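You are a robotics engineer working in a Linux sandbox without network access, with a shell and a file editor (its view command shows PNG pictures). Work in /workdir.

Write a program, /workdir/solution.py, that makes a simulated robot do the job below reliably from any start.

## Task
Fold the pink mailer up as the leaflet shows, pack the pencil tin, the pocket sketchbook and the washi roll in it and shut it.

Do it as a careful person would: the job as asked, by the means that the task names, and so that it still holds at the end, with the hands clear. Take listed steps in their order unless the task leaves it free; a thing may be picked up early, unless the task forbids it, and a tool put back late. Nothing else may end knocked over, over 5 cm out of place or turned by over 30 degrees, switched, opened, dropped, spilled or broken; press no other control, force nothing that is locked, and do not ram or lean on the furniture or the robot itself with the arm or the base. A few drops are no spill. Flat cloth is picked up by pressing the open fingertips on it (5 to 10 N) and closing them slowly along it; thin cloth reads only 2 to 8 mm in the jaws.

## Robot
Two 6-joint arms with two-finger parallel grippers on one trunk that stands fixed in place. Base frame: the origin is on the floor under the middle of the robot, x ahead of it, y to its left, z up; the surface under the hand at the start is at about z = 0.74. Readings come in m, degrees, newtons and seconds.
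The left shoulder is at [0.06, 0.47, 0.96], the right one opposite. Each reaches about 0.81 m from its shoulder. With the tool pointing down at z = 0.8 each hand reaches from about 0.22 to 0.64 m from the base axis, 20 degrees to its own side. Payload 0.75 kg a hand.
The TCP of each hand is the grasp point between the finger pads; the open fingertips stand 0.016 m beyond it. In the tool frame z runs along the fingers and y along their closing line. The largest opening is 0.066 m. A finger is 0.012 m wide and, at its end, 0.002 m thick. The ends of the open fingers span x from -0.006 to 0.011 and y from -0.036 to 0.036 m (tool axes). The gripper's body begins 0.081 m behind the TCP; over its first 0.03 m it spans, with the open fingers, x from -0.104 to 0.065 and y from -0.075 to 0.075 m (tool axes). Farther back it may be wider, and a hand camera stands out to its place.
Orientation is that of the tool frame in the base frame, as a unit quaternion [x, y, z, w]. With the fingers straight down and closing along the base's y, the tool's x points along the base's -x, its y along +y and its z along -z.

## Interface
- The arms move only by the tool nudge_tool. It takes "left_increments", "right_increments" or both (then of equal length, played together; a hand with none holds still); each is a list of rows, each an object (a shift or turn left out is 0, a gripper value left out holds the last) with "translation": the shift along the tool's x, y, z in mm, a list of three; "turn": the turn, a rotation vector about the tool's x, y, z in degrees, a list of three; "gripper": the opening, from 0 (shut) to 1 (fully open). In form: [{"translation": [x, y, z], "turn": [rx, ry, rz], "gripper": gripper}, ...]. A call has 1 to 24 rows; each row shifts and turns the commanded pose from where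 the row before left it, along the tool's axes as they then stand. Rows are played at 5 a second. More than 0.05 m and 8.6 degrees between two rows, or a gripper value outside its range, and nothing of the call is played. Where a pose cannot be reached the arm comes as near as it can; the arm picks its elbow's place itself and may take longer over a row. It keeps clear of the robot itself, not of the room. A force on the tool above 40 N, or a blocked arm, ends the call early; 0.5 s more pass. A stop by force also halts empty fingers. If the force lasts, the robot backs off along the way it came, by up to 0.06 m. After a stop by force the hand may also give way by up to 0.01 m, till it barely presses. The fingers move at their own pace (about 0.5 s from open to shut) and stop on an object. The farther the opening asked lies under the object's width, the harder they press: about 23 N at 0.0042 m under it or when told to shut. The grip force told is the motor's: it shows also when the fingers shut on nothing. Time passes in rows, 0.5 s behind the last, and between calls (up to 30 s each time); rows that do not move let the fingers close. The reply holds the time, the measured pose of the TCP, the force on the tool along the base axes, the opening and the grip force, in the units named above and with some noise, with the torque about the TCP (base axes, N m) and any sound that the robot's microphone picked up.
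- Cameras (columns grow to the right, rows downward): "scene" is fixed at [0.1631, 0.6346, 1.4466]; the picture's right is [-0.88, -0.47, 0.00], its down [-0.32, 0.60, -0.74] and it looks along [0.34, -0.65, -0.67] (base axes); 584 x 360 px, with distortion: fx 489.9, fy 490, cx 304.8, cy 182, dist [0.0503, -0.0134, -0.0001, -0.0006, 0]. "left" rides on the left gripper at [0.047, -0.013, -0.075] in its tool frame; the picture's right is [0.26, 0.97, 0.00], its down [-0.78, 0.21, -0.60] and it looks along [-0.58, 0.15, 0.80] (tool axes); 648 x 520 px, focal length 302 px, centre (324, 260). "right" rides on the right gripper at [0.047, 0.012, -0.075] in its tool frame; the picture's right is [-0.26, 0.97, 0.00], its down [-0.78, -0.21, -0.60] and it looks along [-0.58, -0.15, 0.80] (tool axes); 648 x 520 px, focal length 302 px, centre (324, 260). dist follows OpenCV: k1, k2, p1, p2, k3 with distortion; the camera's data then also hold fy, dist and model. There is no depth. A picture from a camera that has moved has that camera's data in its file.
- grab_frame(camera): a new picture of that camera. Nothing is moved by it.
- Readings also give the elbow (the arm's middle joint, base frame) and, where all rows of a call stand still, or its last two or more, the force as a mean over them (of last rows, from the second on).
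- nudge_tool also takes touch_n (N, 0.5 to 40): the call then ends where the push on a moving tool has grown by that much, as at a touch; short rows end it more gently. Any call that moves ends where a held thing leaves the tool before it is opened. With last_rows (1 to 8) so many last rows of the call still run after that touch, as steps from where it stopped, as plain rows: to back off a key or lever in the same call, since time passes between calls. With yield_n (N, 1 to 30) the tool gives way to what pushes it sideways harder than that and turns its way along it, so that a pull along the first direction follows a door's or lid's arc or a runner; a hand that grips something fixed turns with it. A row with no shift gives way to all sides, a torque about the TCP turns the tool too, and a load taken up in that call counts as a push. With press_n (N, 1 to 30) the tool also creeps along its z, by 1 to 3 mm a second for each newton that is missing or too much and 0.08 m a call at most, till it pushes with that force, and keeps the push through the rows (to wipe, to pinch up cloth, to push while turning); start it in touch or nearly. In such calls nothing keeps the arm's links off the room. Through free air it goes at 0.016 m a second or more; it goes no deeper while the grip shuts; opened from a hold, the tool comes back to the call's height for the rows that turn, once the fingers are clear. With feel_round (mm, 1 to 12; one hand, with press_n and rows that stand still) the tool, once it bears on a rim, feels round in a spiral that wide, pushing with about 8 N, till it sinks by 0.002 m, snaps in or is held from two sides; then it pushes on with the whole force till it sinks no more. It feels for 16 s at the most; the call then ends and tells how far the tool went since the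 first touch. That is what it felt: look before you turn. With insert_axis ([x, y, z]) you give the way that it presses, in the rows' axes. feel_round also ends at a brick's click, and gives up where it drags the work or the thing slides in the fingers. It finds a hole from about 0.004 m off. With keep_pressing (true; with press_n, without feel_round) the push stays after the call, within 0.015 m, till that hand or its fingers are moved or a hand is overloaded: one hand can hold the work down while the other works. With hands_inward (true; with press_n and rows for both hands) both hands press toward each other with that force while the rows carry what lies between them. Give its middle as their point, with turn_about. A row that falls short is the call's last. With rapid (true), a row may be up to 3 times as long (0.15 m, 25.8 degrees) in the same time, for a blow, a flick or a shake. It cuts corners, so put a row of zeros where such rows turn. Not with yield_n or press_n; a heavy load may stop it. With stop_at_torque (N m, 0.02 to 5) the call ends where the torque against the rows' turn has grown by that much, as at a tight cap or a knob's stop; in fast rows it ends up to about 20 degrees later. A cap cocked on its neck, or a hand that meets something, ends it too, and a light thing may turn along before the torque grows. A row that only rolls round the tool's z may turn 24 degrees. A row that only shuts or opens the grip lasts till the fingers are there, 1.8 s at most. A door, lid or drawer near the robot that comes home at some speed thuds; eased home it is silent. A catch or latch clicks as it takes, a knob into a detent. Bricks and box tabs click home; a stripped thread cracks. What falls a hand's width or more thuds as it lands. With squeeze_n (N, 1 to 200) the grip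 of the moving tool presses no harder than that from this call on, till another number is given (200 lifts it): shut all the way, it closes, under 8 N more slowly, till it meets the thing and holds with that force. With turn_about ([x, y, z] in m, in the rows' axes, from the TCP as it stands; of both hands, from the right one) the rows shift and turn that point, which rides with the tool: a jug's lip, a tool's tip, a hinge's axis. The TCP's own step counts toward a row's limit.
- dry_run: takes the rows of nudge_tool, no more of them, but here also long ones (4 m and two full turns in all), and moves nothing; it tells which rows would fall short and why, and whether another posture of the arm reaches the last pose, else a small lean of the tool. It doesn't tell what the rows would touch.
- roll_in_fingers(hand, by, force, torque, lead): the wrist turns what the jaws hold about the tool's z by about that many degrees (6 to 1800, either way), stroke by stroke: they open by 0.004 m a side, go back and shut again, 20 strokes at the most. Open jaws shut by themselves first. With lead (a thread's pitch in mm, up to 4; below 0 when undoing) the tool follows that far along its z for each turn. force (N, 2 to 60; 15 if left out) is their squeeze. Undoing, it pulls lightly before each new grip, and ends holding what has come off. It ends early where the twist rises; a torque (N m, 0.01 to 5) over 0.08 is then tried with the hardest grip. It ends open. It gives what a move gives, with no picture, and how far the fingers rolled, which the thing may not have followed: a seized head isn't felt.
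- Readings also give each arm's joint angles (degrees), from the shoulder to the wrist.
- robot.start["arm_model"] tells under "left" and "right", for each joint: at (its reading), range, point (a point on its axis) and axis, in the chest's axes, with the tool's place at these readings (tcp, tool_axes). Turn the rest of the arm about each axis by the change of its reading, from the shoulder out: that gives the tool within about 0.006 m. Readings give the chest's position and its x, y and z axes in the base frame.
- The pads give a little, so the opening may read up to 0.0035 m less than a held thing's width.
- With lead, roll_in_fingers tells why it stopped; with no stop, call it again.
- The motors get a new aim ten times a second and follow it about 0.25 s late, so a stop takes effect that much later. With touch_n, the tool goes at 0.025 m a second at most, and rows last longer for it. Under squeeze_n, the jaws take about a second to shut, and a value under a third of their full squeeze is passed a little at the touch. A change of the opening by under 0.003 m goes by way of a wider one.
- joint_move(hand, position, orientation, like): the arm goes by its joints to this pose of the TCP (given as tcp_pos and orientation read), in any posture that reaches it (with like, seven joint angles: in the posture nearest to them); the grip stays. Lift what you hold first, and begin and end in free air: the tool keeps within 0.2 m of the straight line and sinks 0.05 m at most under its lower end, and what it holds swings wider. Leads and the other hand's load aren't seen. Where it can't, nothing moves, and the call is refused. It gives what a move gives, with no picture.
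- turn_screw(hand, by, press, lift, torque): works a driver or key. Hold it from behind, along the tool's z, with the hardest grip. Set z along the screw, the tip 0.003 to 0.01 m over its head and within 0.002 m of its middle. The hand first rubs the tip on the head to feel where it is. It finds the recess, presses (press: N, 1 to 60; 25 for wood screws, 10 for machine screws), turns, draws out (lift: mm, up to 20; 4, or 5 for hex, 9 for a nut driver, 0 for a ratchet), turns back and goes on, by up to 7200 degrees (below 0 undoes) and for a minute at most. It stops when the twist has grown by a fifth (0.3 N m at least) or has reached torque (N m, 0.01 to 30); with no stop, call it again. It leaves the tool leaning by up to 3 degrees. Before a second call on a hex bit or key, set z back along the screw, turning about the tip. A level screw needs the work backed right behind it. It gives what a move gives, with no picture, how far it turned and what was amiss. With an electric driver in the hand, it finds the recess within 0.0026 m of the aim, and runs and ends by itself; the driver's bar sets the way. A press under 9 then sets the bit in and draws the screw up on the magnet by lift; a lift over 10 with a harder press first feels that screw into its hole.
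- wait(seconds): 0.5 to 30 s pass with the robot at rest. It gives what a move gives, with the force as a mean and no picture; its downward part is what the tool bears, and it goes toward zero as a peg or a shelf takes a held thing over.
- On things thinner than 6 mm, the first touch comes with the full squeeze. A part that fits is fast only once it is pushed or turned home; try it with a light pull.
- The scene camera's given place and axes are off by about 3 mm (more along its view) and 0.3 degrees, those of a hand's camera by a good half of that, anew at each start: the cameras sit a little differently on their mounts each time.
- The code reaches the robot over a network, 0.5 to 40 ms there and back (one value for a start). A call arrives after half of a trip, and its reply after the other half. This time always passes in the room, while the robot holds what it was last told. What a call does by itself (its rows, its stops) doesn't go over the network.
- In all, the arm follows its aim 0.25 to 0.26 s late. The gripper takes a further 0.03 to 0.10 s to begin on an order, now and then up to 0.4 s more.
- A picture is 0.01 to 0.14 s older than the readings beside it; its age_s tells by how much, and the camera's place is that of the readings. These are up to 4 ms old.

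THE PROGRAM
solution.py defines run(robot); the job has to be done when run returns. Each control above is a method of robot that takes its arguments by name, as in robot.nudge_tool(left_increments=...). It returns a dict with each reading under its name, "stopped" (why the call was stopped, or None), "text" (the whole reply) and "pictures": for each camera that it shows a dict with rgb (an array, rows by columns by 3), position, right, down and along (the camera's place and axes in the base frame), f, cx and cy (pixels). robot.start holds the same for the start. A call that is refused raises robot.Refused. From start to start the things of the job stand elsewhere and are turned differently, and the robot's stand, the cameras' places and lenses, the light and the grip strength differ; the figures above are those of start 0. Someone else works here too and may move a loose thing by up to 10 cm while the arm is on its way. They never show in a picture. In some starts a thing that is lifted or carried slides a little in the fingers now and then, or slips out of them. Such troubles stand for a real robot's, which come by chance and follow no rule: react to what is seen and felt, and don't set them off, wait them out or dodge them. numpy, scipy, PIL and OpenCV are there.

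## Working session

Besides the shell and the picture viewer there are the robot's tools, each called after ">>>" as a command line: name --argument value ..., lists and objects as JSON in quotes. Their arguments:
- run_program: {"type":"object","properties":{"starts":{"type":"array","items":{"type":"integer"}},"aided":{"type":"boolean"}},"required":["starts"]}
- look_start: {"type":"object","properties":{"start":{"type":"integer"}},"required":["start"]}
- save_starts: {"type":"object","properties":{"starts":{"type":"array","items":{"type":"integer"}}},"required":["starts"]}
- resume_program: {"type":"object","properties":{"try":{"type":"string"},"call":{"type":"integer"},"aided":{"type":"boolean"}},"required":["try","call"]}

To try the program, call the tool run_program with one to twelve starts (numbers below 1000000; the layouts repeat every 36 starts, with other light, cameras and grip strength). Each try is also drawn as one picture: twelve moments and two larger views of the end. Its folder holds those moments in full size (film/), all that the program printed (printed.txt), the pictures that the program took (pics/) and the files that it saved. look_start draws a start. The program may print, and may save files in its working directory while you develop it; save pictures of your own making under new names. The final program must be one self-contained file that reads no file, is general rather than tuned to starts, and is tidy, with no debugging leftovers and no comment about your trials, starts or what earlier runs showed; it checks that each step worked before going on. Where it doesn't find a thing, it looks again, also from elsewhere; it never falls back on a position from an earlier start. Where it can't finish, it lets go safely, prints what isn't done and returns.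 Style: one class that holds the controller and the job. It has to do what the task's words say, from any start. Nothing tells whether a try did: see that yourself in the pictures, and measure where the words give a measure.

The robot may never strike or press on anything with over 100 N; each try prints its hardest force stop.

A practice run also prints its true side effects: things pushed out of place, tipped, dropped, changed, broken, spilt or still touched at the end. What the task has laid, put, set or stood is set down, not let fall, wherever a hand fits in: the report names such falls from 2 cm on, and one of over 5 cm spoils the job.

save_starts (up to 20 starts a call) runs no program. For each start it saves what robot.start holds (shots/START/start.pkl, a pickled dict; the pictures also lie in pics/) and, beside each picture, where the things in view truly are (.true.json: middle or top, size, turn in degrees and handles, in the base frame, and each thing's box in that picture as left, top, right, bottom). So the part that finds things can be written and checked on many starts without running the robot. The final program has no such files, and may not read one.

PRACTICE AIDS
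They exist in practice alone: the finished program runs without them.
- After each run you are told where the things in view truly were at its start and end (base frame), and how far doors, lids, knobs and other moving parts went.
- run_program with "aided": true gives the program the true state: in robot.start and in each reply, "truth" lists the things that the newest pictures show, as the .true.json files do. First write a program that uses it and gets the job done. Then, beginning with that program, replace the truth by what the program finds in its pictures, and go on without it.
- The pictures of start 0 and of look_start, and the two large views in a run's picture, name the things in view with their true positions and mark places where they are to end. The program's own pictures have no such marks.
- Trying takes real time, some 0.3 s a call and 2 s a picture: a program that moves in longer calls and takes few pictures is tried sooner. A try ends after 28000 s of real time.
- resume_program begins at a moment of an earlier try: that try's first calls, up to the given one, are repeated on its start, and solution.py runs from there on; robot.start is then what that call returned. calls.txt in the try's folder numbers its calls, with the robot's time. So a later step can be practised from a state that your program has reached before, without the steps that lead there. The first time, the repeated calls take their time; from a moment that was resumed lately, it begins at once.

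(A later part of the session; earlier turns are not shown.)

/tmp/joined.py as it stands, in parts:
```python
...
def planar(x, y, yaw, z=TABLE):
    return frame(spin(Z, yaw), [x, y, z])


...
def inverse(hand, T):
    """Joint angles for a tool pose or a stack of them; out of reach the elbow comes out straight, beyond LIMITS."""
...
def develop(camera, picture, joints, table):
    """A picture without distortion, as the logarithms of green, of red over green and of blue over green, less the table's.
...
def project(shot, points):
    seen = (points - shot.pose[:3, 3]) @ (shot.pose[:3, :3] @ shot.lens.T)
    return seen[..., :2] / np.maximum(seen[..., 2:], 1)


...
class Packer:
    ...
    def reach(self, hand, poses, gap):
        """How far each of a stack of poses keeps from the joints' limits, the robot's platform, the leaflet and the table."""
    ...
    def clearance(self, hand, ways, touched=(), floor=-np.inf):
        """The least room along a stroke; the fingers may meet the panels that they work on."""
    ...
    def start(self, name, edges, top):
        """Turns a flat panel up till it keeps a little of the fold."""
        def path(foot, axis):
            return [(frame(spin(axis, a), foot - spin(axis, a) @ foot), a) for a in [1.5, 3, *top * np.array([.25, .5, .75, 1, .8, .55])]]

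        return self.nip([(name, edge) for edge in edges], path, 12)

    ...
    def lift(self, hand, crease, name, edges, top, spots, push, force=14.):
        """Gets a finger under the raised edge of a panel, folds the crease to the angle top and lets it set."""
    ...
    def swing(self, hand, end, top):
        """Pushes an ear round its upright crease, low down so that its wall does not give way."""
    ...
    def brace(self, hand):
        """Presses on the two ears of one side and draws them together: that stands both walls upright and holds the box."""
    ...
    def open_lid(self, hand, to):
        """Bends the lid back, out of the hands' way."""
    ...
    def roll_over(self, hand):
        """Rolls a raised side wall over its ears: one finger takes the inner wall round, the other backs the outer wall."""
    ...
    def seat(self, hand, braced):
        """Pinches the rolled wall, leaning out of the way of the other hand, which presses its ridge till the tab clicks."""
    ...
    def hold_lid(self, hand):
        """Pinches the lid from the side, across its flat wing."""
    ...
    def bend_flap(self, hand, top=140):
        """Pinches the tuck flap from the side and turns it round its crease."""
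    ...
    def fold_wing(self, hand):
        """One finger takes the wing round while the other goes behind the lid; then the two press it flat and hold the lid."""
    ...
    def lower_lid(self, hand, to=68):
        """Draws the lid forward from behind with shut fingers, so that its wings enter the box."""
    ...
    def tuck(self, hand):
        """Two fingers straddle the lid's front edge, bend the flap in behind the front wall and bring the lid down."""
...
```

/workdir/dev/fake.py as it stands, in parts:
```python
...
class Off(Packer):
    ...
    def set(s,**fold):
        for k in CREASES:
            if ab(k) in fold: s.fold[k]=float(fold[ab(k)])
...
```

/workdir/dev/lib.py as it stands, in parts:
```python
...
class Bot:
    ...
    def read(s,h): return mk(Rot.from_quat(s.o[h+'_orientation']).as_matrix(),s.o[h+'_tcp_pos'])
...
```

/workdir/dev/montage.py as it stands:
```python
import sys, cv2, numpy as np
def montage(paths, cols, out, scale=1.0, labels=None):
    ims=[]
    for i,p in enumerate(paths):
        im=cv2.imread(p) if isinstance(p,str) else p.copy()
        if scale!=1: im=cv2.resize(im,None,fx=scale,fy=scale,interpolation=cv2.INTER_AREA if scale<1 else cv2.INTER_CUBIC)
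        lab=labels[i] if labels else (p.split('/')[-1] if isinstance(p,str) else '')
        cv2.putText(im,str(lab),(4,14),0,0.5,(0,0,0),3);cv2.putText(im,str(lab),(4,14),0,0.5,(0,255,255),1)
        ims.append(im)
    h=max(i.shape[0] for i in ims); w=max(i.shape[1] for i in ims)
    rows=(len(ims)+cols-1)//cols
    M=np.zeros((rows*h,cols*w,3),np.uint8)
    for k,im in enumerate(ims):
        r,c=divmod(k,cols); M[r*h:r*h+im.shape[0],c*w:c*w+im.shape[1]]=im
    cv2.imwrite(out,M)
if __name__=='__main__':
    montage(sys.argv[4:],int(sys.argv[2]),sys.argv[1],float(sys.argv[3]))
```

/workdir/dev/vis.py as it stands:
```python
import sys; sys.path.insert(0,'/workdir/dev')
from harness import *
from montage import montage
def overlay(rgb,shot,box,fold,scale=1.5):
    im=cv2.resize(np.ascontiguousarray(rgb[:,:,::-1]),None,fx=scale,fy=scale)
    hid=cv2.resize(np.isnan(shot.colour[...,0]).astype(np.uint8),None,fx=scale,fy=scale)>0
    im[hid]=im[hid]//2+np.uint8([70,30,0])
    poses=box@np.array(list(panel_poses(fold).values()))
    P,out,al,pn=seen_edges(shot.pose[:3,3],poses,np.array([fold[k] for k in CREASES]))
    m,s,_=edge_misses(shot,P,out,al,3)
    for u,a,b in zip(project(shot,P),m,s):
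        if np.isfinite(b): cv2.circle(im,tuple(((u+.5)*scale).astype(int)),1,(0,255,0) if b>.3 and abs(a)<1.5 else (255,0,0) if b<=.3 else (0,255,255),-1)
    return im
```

View /workdir/view/a.png

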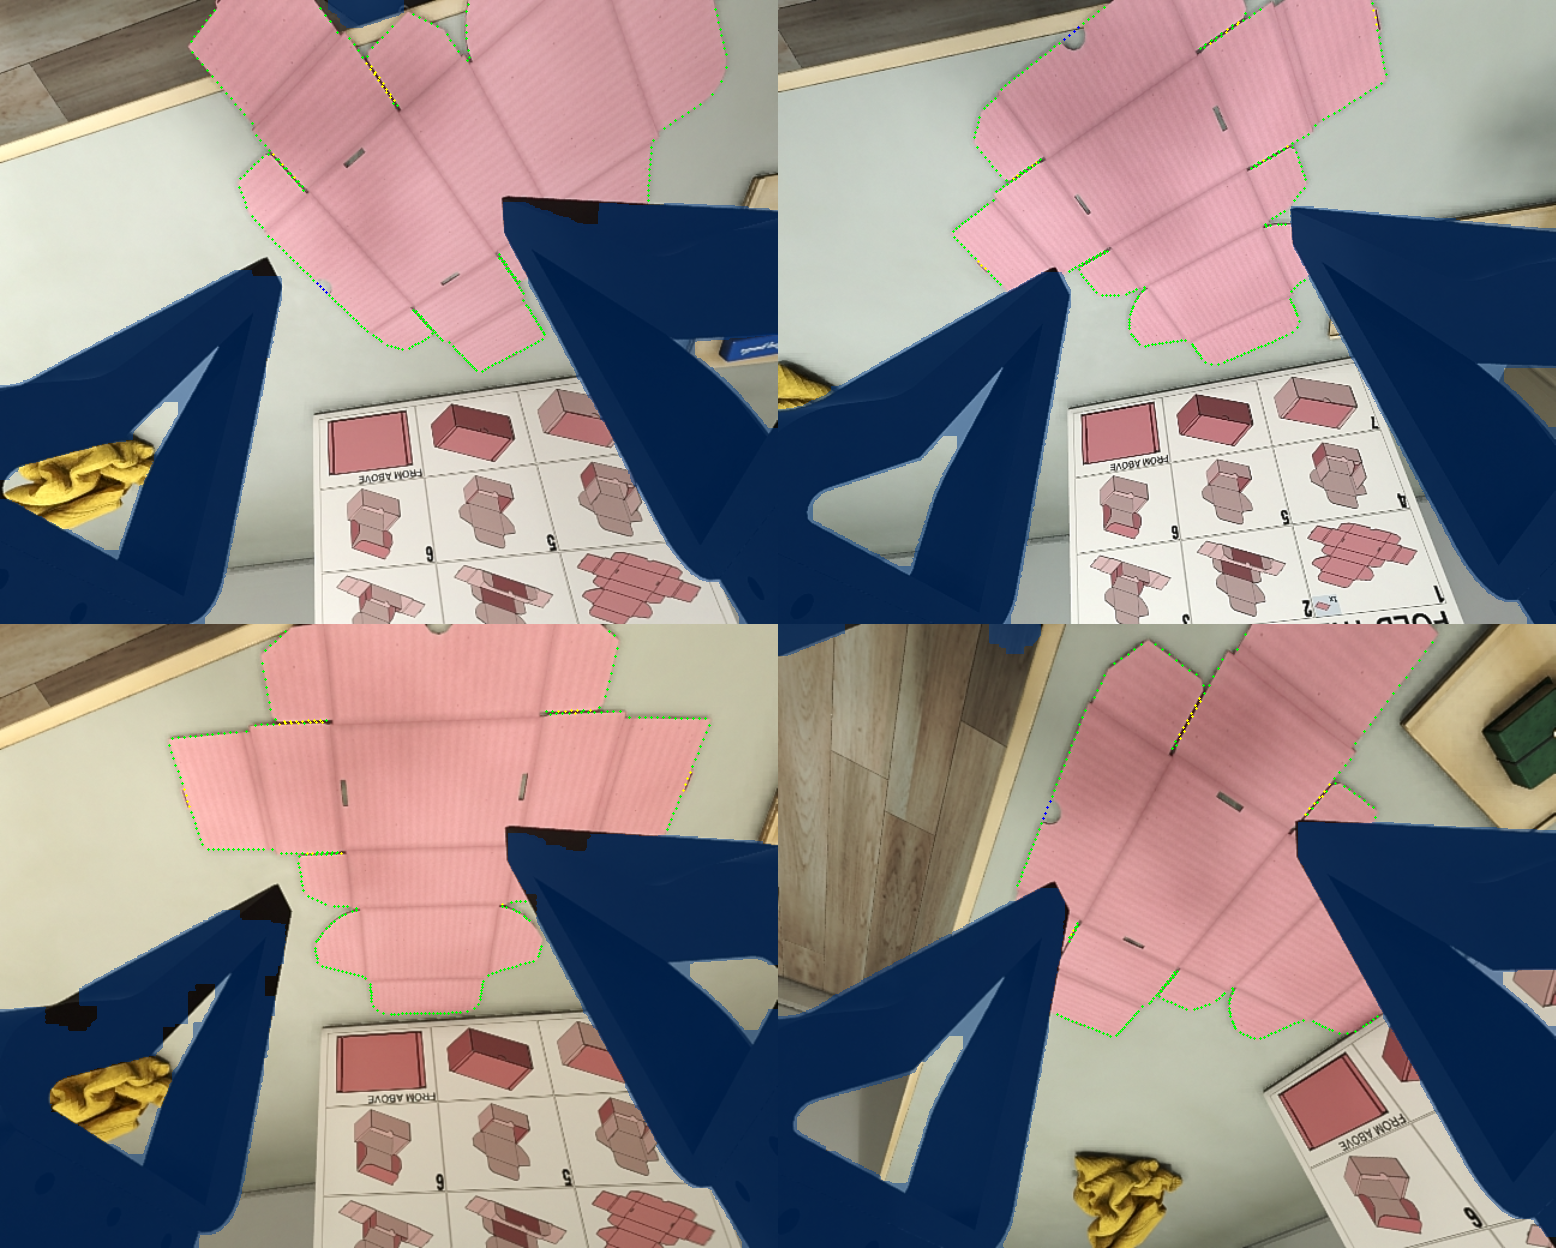

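```bash
cd /workdir/dev; cat > t33.py <<'EOF'
from vis import *
np.set_printoptions(precision=2)
ims=[];S={}
for n in range(36):
    s=pickle.load(open(f'/workdir/shots/{n}/start.pkl','rb')); tr=pickle.load(open(f'/workdir/shots/{n}/truth.pkl','rb'))
    p=s['pictures']['left']; sh=develop('left',p,None,(5.2,0,-.09))
    u=project(sh,np.array([tr['washi roll']['centre']])*1000)[0].astype(int)
    if 70<u[0]<570 and 80<u[1]<300 and len(ims)<12:
        ims.append(np.ascontiguousarray(p['rgb'][max(0,u[1]-100):u[1]+100,u[0]-70:u[0]+70,::-1]))
    if n==11: print({k:tr[k] for k in('pencil tin','pocket sketchbook','washi roll','order board')})
ims=[cv2.resize(i,(140,200)) for i in ims]
montage(ims,6,'/workdir/view/a.png',1.7,['']*len(ims))
EOF
python t33.py
```

```text
{'pencil tin': {'name': 'pencil tin', 'centre': [0.528, 0.069, 0.754], 'size': [0.072, 0.034, 0.016], 'yaw': -90.0, 'tilt': 0, 'foot_top_z': [0.746, 0.762], 'box': [244, 244, 306, 280]}, 'pocket sketchbook': {'name': 'pocket sketchbook', 'centre': [0.375, 0.081, 0.754], 'size': [0.038, 0.05, 0.017], 'yaw': -11.0, 'tilt': 0, 'foot_top_z': [0.746, 0.763], 'box': [280, 107, 343, 169]}, 'washi roll': {'name': 'washi roll', 'centre': [0.452, 0.075, 0.754], 'size': [0.044, 0.044, 0.016], 'yaw': -95.0, 'tilt': 0, 'foot_top_z': [0.746, 0.762], 'box': [270, 187, 311, 230]}, 'order board': {'name': 'order board', 'centre': [0.452, 0.075, 0.745], 'size': [0.14, 0.24, 0.01], 'yaw': -95.0, 'tilt': 0, 'foot_top_z': [0.74, 0.75], 'box': [214, 62, 394, 297]}}
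```

View /workdir/view/a.png

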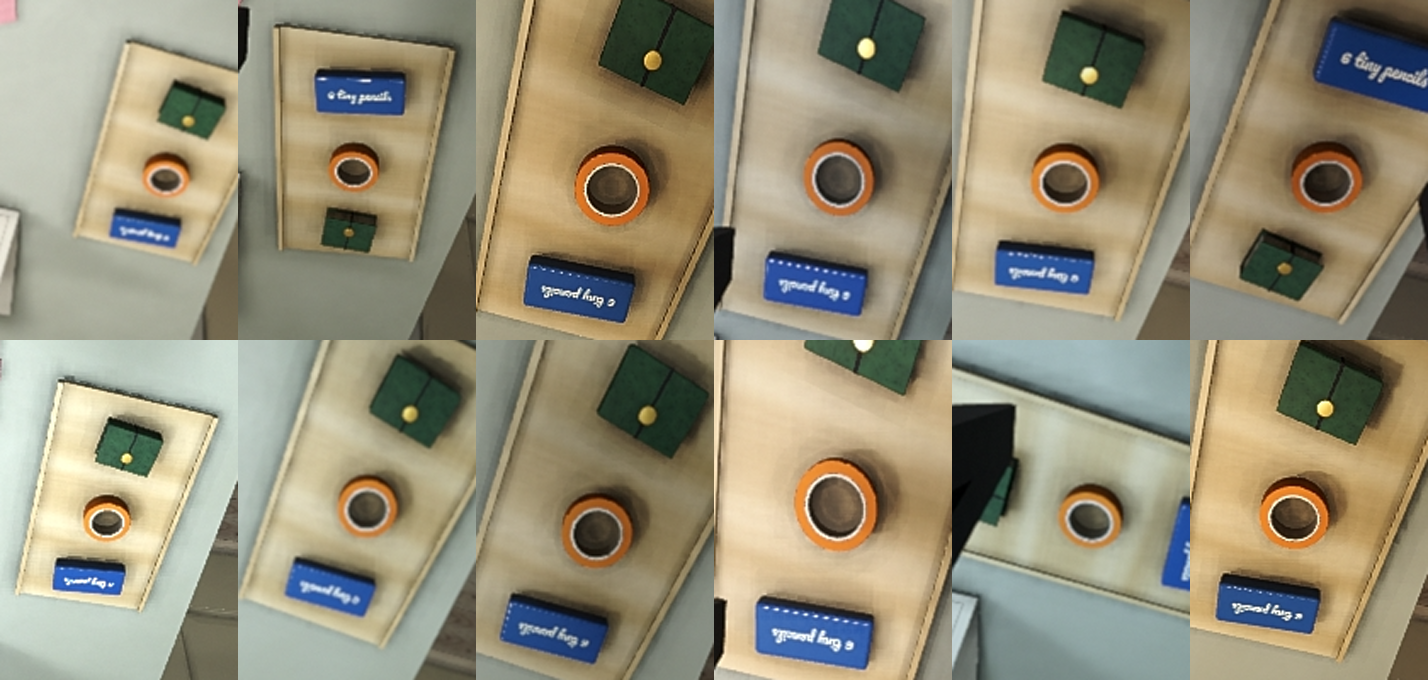

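```bash
cd /workdir/dev; cat > feas.py <<'EOF'
from fake import *
import multiprocessing as mp
class F(Off):
    def say(s,*a):
        if a[0]=='room': s.rooms.append(a[3])
        if a[0]=='plan': s.rooms.append(a[2])
        if a[0] in('hold','seat'): s.rooms.append(a[1])
        if a[0]=='nip': s.rooms.append(a[2])
    def explain(s,*a): pass
    def mark(s): pass
    def travel(s,hand,to): s.goal[hand]=s.box@to.pose; s.gap[hand]=to.gap
    def move(s,paths,*a,**k):
        for h,w in paths.items(): s.goal[h]=s.box@w[-1].pose; s.gap[h]=w[-1].gap
    def settle(s,*a): pass
    def route(s,hand,name,contacts,others):
        r=super().route(hand,name,contacts,others); s.rooms.append(s.reach(hand,r,0).min()); return r
P=dict(LIW=20,RIW=20,RLW=18)
E=dict(P,FW=69,BW=62,LFE=85,LBE=85,RFE=85,RBE=85)
def left(s):
    s.brace('right'); s.open_lid('left',-100); s.set(L=-45)
    s.lift('left','left outer wall','left inner wall',[(-214,-20)],100,None,1.5,16); s.set(LOW=48,LWT=3)
    s.roll_over('left'); s.seat('left',True)
def right(s):
    s.lift('right','right outer wall','right inner wall',[(214,-20)],100,[(-81,0,66)],1.5,16); s.set(ROW=48,RWT=3)
    s.roll_over('right'); s.seat('right',False)
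def lid(s):
    s.hold_lid('left'); s.bend_flap('right'); s.fold_wing('right'); s.fold_wing('left')
def close(s):
    s.lower_lid('right'); s.set(L=21); s.tuck('right')
LW=dict(E,FW=83,BW=83,L=-45,LOW=90,LWT=84,LIW=96,LFE=90,LBE=90,RFE=90,RBE=90)
RW=dict(LW,ROW=90,RWT=80,RIW=100)
ST={'nipL':({},lambda s:s.start('left inner wall',[(-214,20),(-214,-20)],40)),
 'nipR':({},lambda s:s.start('right inner wall',[(214,20),(214,-20)],40)),
 'nipW':({},lambda s:s.start('right lid wing',[(125.8,174)],40)),
 'back1':(P,lambda s:s.lift('right','back wall','right lid wing',[(103,196.5)],108,[(-20,0),(-40,0),(-60,0),(-60,-25)],1.5)),
 'nipF':(dict(P,BW=55),lambda s:s.start('front wall',[(40,-114.3),(-40,-114.3)],40)),
 'front':(dict(P,BW=55,FW=18),lambda s:s.lift('right','front wall','front wall',[(24,-114.3),(44,-114.3),(62,-114.3)],144,[(-25,30),(-45,30),(-60,25)],3,22)),
 'back2':(dict(P,BW=55,FW=75),lambda s:s.lift('right','back wall','right lid wing',[(86,202.7)],150,[(-138,-10),(-138,5)],1.,20)),
 **{'ear'+h[0]+e[0]:(dict(P,BW=75,FW=75),lambda s,h=h,e=e:s.swing(h,e,165)) for h in HANDS for e in('front','back')},
 'left':(E,left),'right':(LW,right),'lid':(RW,lid),'close':(dict(RW,LLW=95,RLW=90,TF=70),close)}
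def one(a):
    name,p=a; s=F(planar(*p),**ST[name][0]); s.rooms=[]; t=time.time()
    try: ST[name][1](s); e=''
    except Halt as x: e='X'
    return ','.join('%.0f'%r for r in s.rooms)+e, time.time()-t
if __name__=='__main__':
    names=sys.argv[1].split(','); poses=eval(sys.argv[2])
    with mp.Pool(2) as pool: R=pool.map(one,[(n,p) for p in poses for n in names],1)
    print(names,['%.1f'%np.mean([r[1] for r in R[i::len(names)]]) for i in range(len(names))])
    for i,p in enumerate(poses): print(*p,':',' | '.join(r[0] for r in R[i*len(names):][:len(names)]))
EOF
export OMP_NUM_THREADS=1; time python feas.py nipL,nipR,nipW,back1,nipF,front,back2,earlf,earlb,earrf,earrb,left "[(x,y,-90) for x in (330,365,400) for y in (-50,-110,-170,-220)]"
```

```text
['nipL', 'nipR', 'nipW', 'back1', 'nipF', 'front', 'back2', 'earlf', 'earlb', 'earrf', 'earrb', 'left'] ['0.1', '0.1', '0.1', '1.0', '0.2', '1.5', '0.8', '0.6', '0.8', '0.7', '0.9', '1.1']
330 -50 -90 : 10 | 10 | 10 | 5 | X | X | 5 | 6X | 6,10 | 6X | 6,3 | -2,10,10,10,0
330 -110 -90 : 10 | 10 | 10 | 5 | X | X | 5 | 6X | 6,4 | 6X | 6,11 | -2,10,10,10,0
330 -170 -90 : 9 | 10 | 10 | 4 | X | X | 5 | 6X | 6,5 | 6X | 6,11 | -2,-1,10,1,0
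330 -220 -90 : 10 | 10 | 10 | 3 | X | X | 5 | 6X | 6,3 | 6X | 6,11 | -2X
365 -50 -90 : 10 | 10 | 6 | 5 | 10 | 5 | 5 | 6,8 | 6,10 | 6,8 | 6,5 | -2,10,10,10,0
365 -110 -90 : 9 | 10 | 9 | 5 | 10 | 5 | 5 | 6,7 | 6,3 | 6,8 | 6,11 | -2,10,10,10,0
365 -170 -90 : 8 | 10 | 10 | 5 | 10 | 4 | 5 | 6,6 | 6,6 | 6,8 | 6,11 | -2,-6,10X
365 -220 -90 : 10 | 10 | 10 | 5 | 10 | -0 | 5 | 6,5 | 6,-2 | 2,8 | 2,11 | -2X
400 -50 -90 : 10 | 10 | 1 | 3 | 10 | 5 | 5 | 6,8 | 6,9 | 6,8 | 6,11 | -2,10,10,10,0
400 -110 -90 : 9 | 10 | 6 | 5 | 10 | 4 | 5 | 6,7 | 6,2 | 6,8 | 6,9 | -2,6,10,10,0
400 -170 -90 : 8 | 10 | 9 | 5 | 10 | 3 | 5 | 6,9 | 6,-1 | 6,9 | 6,11 | -2X
400 -220 -90 : 10 | 10 | 10 | 5 | 10 | -3 | 5 | 6,5 | 6X | -1,9 | -1,11 | -2X
real	0m48.472s
user	1m32.915s
sys	0m1.608s
```

```bash
cd /workdir/dev; python - <<'EOF'
import re
s=open('feas.py').read()
s=s.replace("""    s.lift('left','left outer wall','left inner wall',[(-214,-20)],100,None,1.5,16); s.set(LOW=48,LWT=3)
""","")
s=s.replace(""" 'left':(E,left)""",""" 'liftL':(E,lambda s:s.lift('left','left outer wall','left inner wall',[(-214,-20)],100,[(20,0),(40,0),(0,0)],1.5,16)),'left':(dict(E,LOW=48,LWT=3),left)""")
open('feas.py','w').write(s)
EOF
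export OMP_NUM_THREADS=1; python feas.py liftL "[(x,y,-90) for x in (365,390) for y in (-50,-110,-170,-220)]";  python feas.py left,right,lid,close "[(x,y,-90) for x in (320,350,380) for y in (-110,-80,-50,-20,10)]"; python feas.py nipF,front,earlf,earrf "[(x,y,-90) for x in (345,355) for y in (-110,-170)]";
```

```text
['liftL'] ['0.7']
365 -50 -90 : 5
365 -110 -90 : 5
365 -170 -90 : 5
365 -220 -90 : 5
390 -50 -90 : 5
390 -110 -90 : 5
390 -170 -90 : 5
390 -220 -90 : -0
['left', 'right', 'lid', 'close'] ['0.7', '1.1', '0.2', '0.8']
320 -110 -90 : -2,10,10,0 | 5,9,1 | 10,7,-2,-2 | 2,-6
320 -80 -90 : -2,10,10,0 | 5,10,3 | 10,7,-2,-2 | 2,-4
320 -50 -90 : -2,10,10,0 | 5,10,5 | 10,7,-2,-2 | 2,-1
320 -20 -90 : -2,10,10,0 | 5,10,5 | 10,7,-2,-2 | 3,0
320 10 -90 : -2,10,10,0 | 5,10,5 | 10,7,-2,-2 | 3,3
350 -110 -90 : -2,10,10,0 | 5,10,-4 | 7,7,-2,-2 | 2,-6
350 -80 -90 : -2,10,10,0 | 5,10,3 | 9,7,-2,-2 | 2,-5
350 -50 -90 : -2,10,10,0 | 5,10,4 | 10,7,-2,-2 | 2,-2
350 -20 -90 : -2,10,10,0 | 5,10,5 | 10,7,-2,-2 | 3,-1
350 10 -90 : -2,10,10,0 | 5,10,5 | 10,7,-2,-2 | 3,2
380 -110 -90 : -2,9,10,0 | 5,10X | 3,7,-2,-4 | 2,-6
380 -80 -90 : -2,10,10,0 | 5,10,-1 | 6,7,-2,-2 | 2,-6
380 -50 -90 : -2,10,10,0 | 5,10,3 | 8,7,-2,-2 | 2,-3
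380 -20 -90 : -2,10,10,0 | 5,10,4 | 10,7,-2,-2 | 3,-1
380 10 -90 : -2,10,10,0 | 5,10,5 | 10,6,-2,-2 | -4X
['nipF', 'front', 'earlf', 'earrf'] ['0.3', '1.5', '1.0', '1.0']
345 -110 -90 : -3 | X | 6,6 | 6,10
345 -170 -90 : -3 | X | 6,0 | 6,10
355 -110 -90 : 7 | -2 | 6,7 | 6,8
355 -170 -90 : 7 | -2 | 6,1 | 6,8
```

```bash
cd /workdir/dev; export OMP_NUM_THREADS=1; python feas.py right,lid,close "[(x,y,w) for w in (-78,-66) for x in (320,350) for y in (-120,-80,-40)]"; python feas.py front,earlf,earlb,earrf,earrb "[(x,-220,w) for w in (-78,-102) for x in (360,380)]"
```

```text
['right', 'lid', 'close'] ['0.9', '0.2', '0.6']
320 -120 -78 : 5,10,2 | 10,6,-2,-2 | 2,-6
320 -80 -78 : 5,10,4 | 10,7,-2,-2 | 2X
320 -40 -78 : 5,10,5 | 10,7,-2,-2 | 2,-7
350 -120 -78 : 5,10,-5 | 10,6,-2,-2 | 2,-6
350 -80 -78 : 5,10,3 | 10,6,-2,-2 | 1X
350 -40 -78 : 5,10,5 | 10,6,-2,-2 | 1X
320 -120 -66 : 5,10,3 | 6,1X | 1X
320 -80 -66 : 5,10,4 | 7,2X | 1X
320 -40 -66 : 5,10,5 | 7,-1X | X
350 -120 -66 : 5,10,-2 | 8,-4X | -7X
350 -80 -66 : 5,10,3 | 10,-7X | X
350 -40 -66 : 5,10,5 | 10X | X
['front', 'earlf', 'earlb', 'earrf', 'earrb'] ['1.8', '0.5', '0.5', '0.8', '0.9']
360 -220 -78 : 3 | 6X | 6,5 | 4,9 | 4,11
380 -220 -78 : 2 | 6X | 6,2 | 2,9 | 2,11
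360 -220 -102 : -3 | 6,5 | 6X | 1X | 1,11
380 -220 -102 : -6 | 6,3 | 6X | -2,10 | -2,11
```

```bash
cd /workdir/dev; export OMP_NUM_THREADS=1; cat > t34.py <<'EOF'
from feas import *
class G(F):
    def roomiest(s,hand,strokes,touched):
        strokes=list(strokes); w=max(strokes,key=lambda k:s.clearance(hand,k,touched)); Off.explain(s,hand,w,touched); print(inverse(hand,s.box@np.array([k.pose for k in w[1::2]])).round()); return w
for p,h in (((350,-60,-90),'right'),((350,-60,-102),'right'),((350,-60,-90),'left')):
    s=G(planar(*p),**ST['close'][0]); s.rooms=[]; s.set(L=21); print(p,h); s.tuck(h)
EOF
python t34.py; python feas.py right,lid,close "[(x,y,w) for w in (-100,-110) for x in (330,360) for y in (-120,-80,-40)]"
```

```text
(350, -60, -90) right
    -3:reach4 8:reach4 10:reach4 23:reach4 35:BBW 35:BBW 25:reach4 14:reach4 9:reach4 9:reach4 7:reach4 11:reach4 17:reach4 [-28. -57. -77.] [-28.  23. -93.] [ 1.  -0.2 -0.2]
[[ 36.  42.  64.  34.  94. -52.]
 [ 40.  34.  78.  29.  79. -55.]
 [ 48.  23.  97.  17.  52. -51.]
 [ 56.  18. 111. -11.  28. -27.]
 [ 64.  20. 120. -66.  23.  28.]
 [ 58.  20. 114.  -7.  25. -28.]]
(350, -60, -102) right
    10:reach4 19:reach4 21:reach4 32:reach4 35:BBW 33:reach4 24:reach4 18:reach4 17:reach4 14:FFW 11:FFW 15:reach4 16:reach4 [-28. -57. -77.] [-28.  23. -93.] [ 1.  -0.2 -0.2]
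[[ 35.  35.  77.  38.  83. -47.]
 [ 40.  29.  87.  32.  70. -47.]
 [ 50.  21. 100.  14.  47. -37.]
 [ 60.  19. 109. -21.  32.  -4.]
 [ 69.  23. 114. -59.  34.  34.]
 [ 62.  21. 112. -18.  29.  -4.]]
(350, -60, -90) left
    -25:reach2 -25:reach2 -25:reach2 -25:reach2 -9:reach2 12:reach2 23:reach2 26:reach1 27:reach1 15:FFW 11:FFW 15:FFW 20:FFW [ 14. -59. -79.] [ 14.  24. -96.] [-1.  -0.1 -0.1]
[[ 48.  70.  11.  36. 115. -29.]
 [ 52.  69.  11.  26. 108. -30.]
 [ 59.  50.  48.   7.  78. -32.]
 [ 66.  42.  68. -16.  57. -18.]
 [ 73.  42.  77. -40.  49.   4.]
 [ 68.  43.  71. -12.  54. -17.]]
['right', 'lid', 'close'] ['1.0', '0.2', '0.9']
330 -120 -100 : 5,6X | 0,7,-2X | 2,-3
330 -80 -100 : 5,7,3 | 5,7,-2,-4 | 3,-1
330 -40 -100 : 5,8,5 | 8,7,-2,-2 | 3,1
360 -120 -100 : 5,8X | -5,7,-2X | 2,-2
360 -80 -100 : 5,10,-0 | 0,7,-2X | 3,0
360 -40 -100 : 5,10,3 | 4,7,-2,-7 | 3,4
330 -120 -110 : 5,2X | X | 2,-1
330 -80 -110 : 5,2,-1 | -5,7,-2X | 2,-1
330 -40 -110 : 5,0,2 | -0,7,-2X | 2,-1
360 -120 -110 : 5,4X | X | 3,0
360 -80 -110 : 5,4,-2 | X | 3,4
360 -40 -110 : 5,3,3 | -5,7,-2X | 3,7
```

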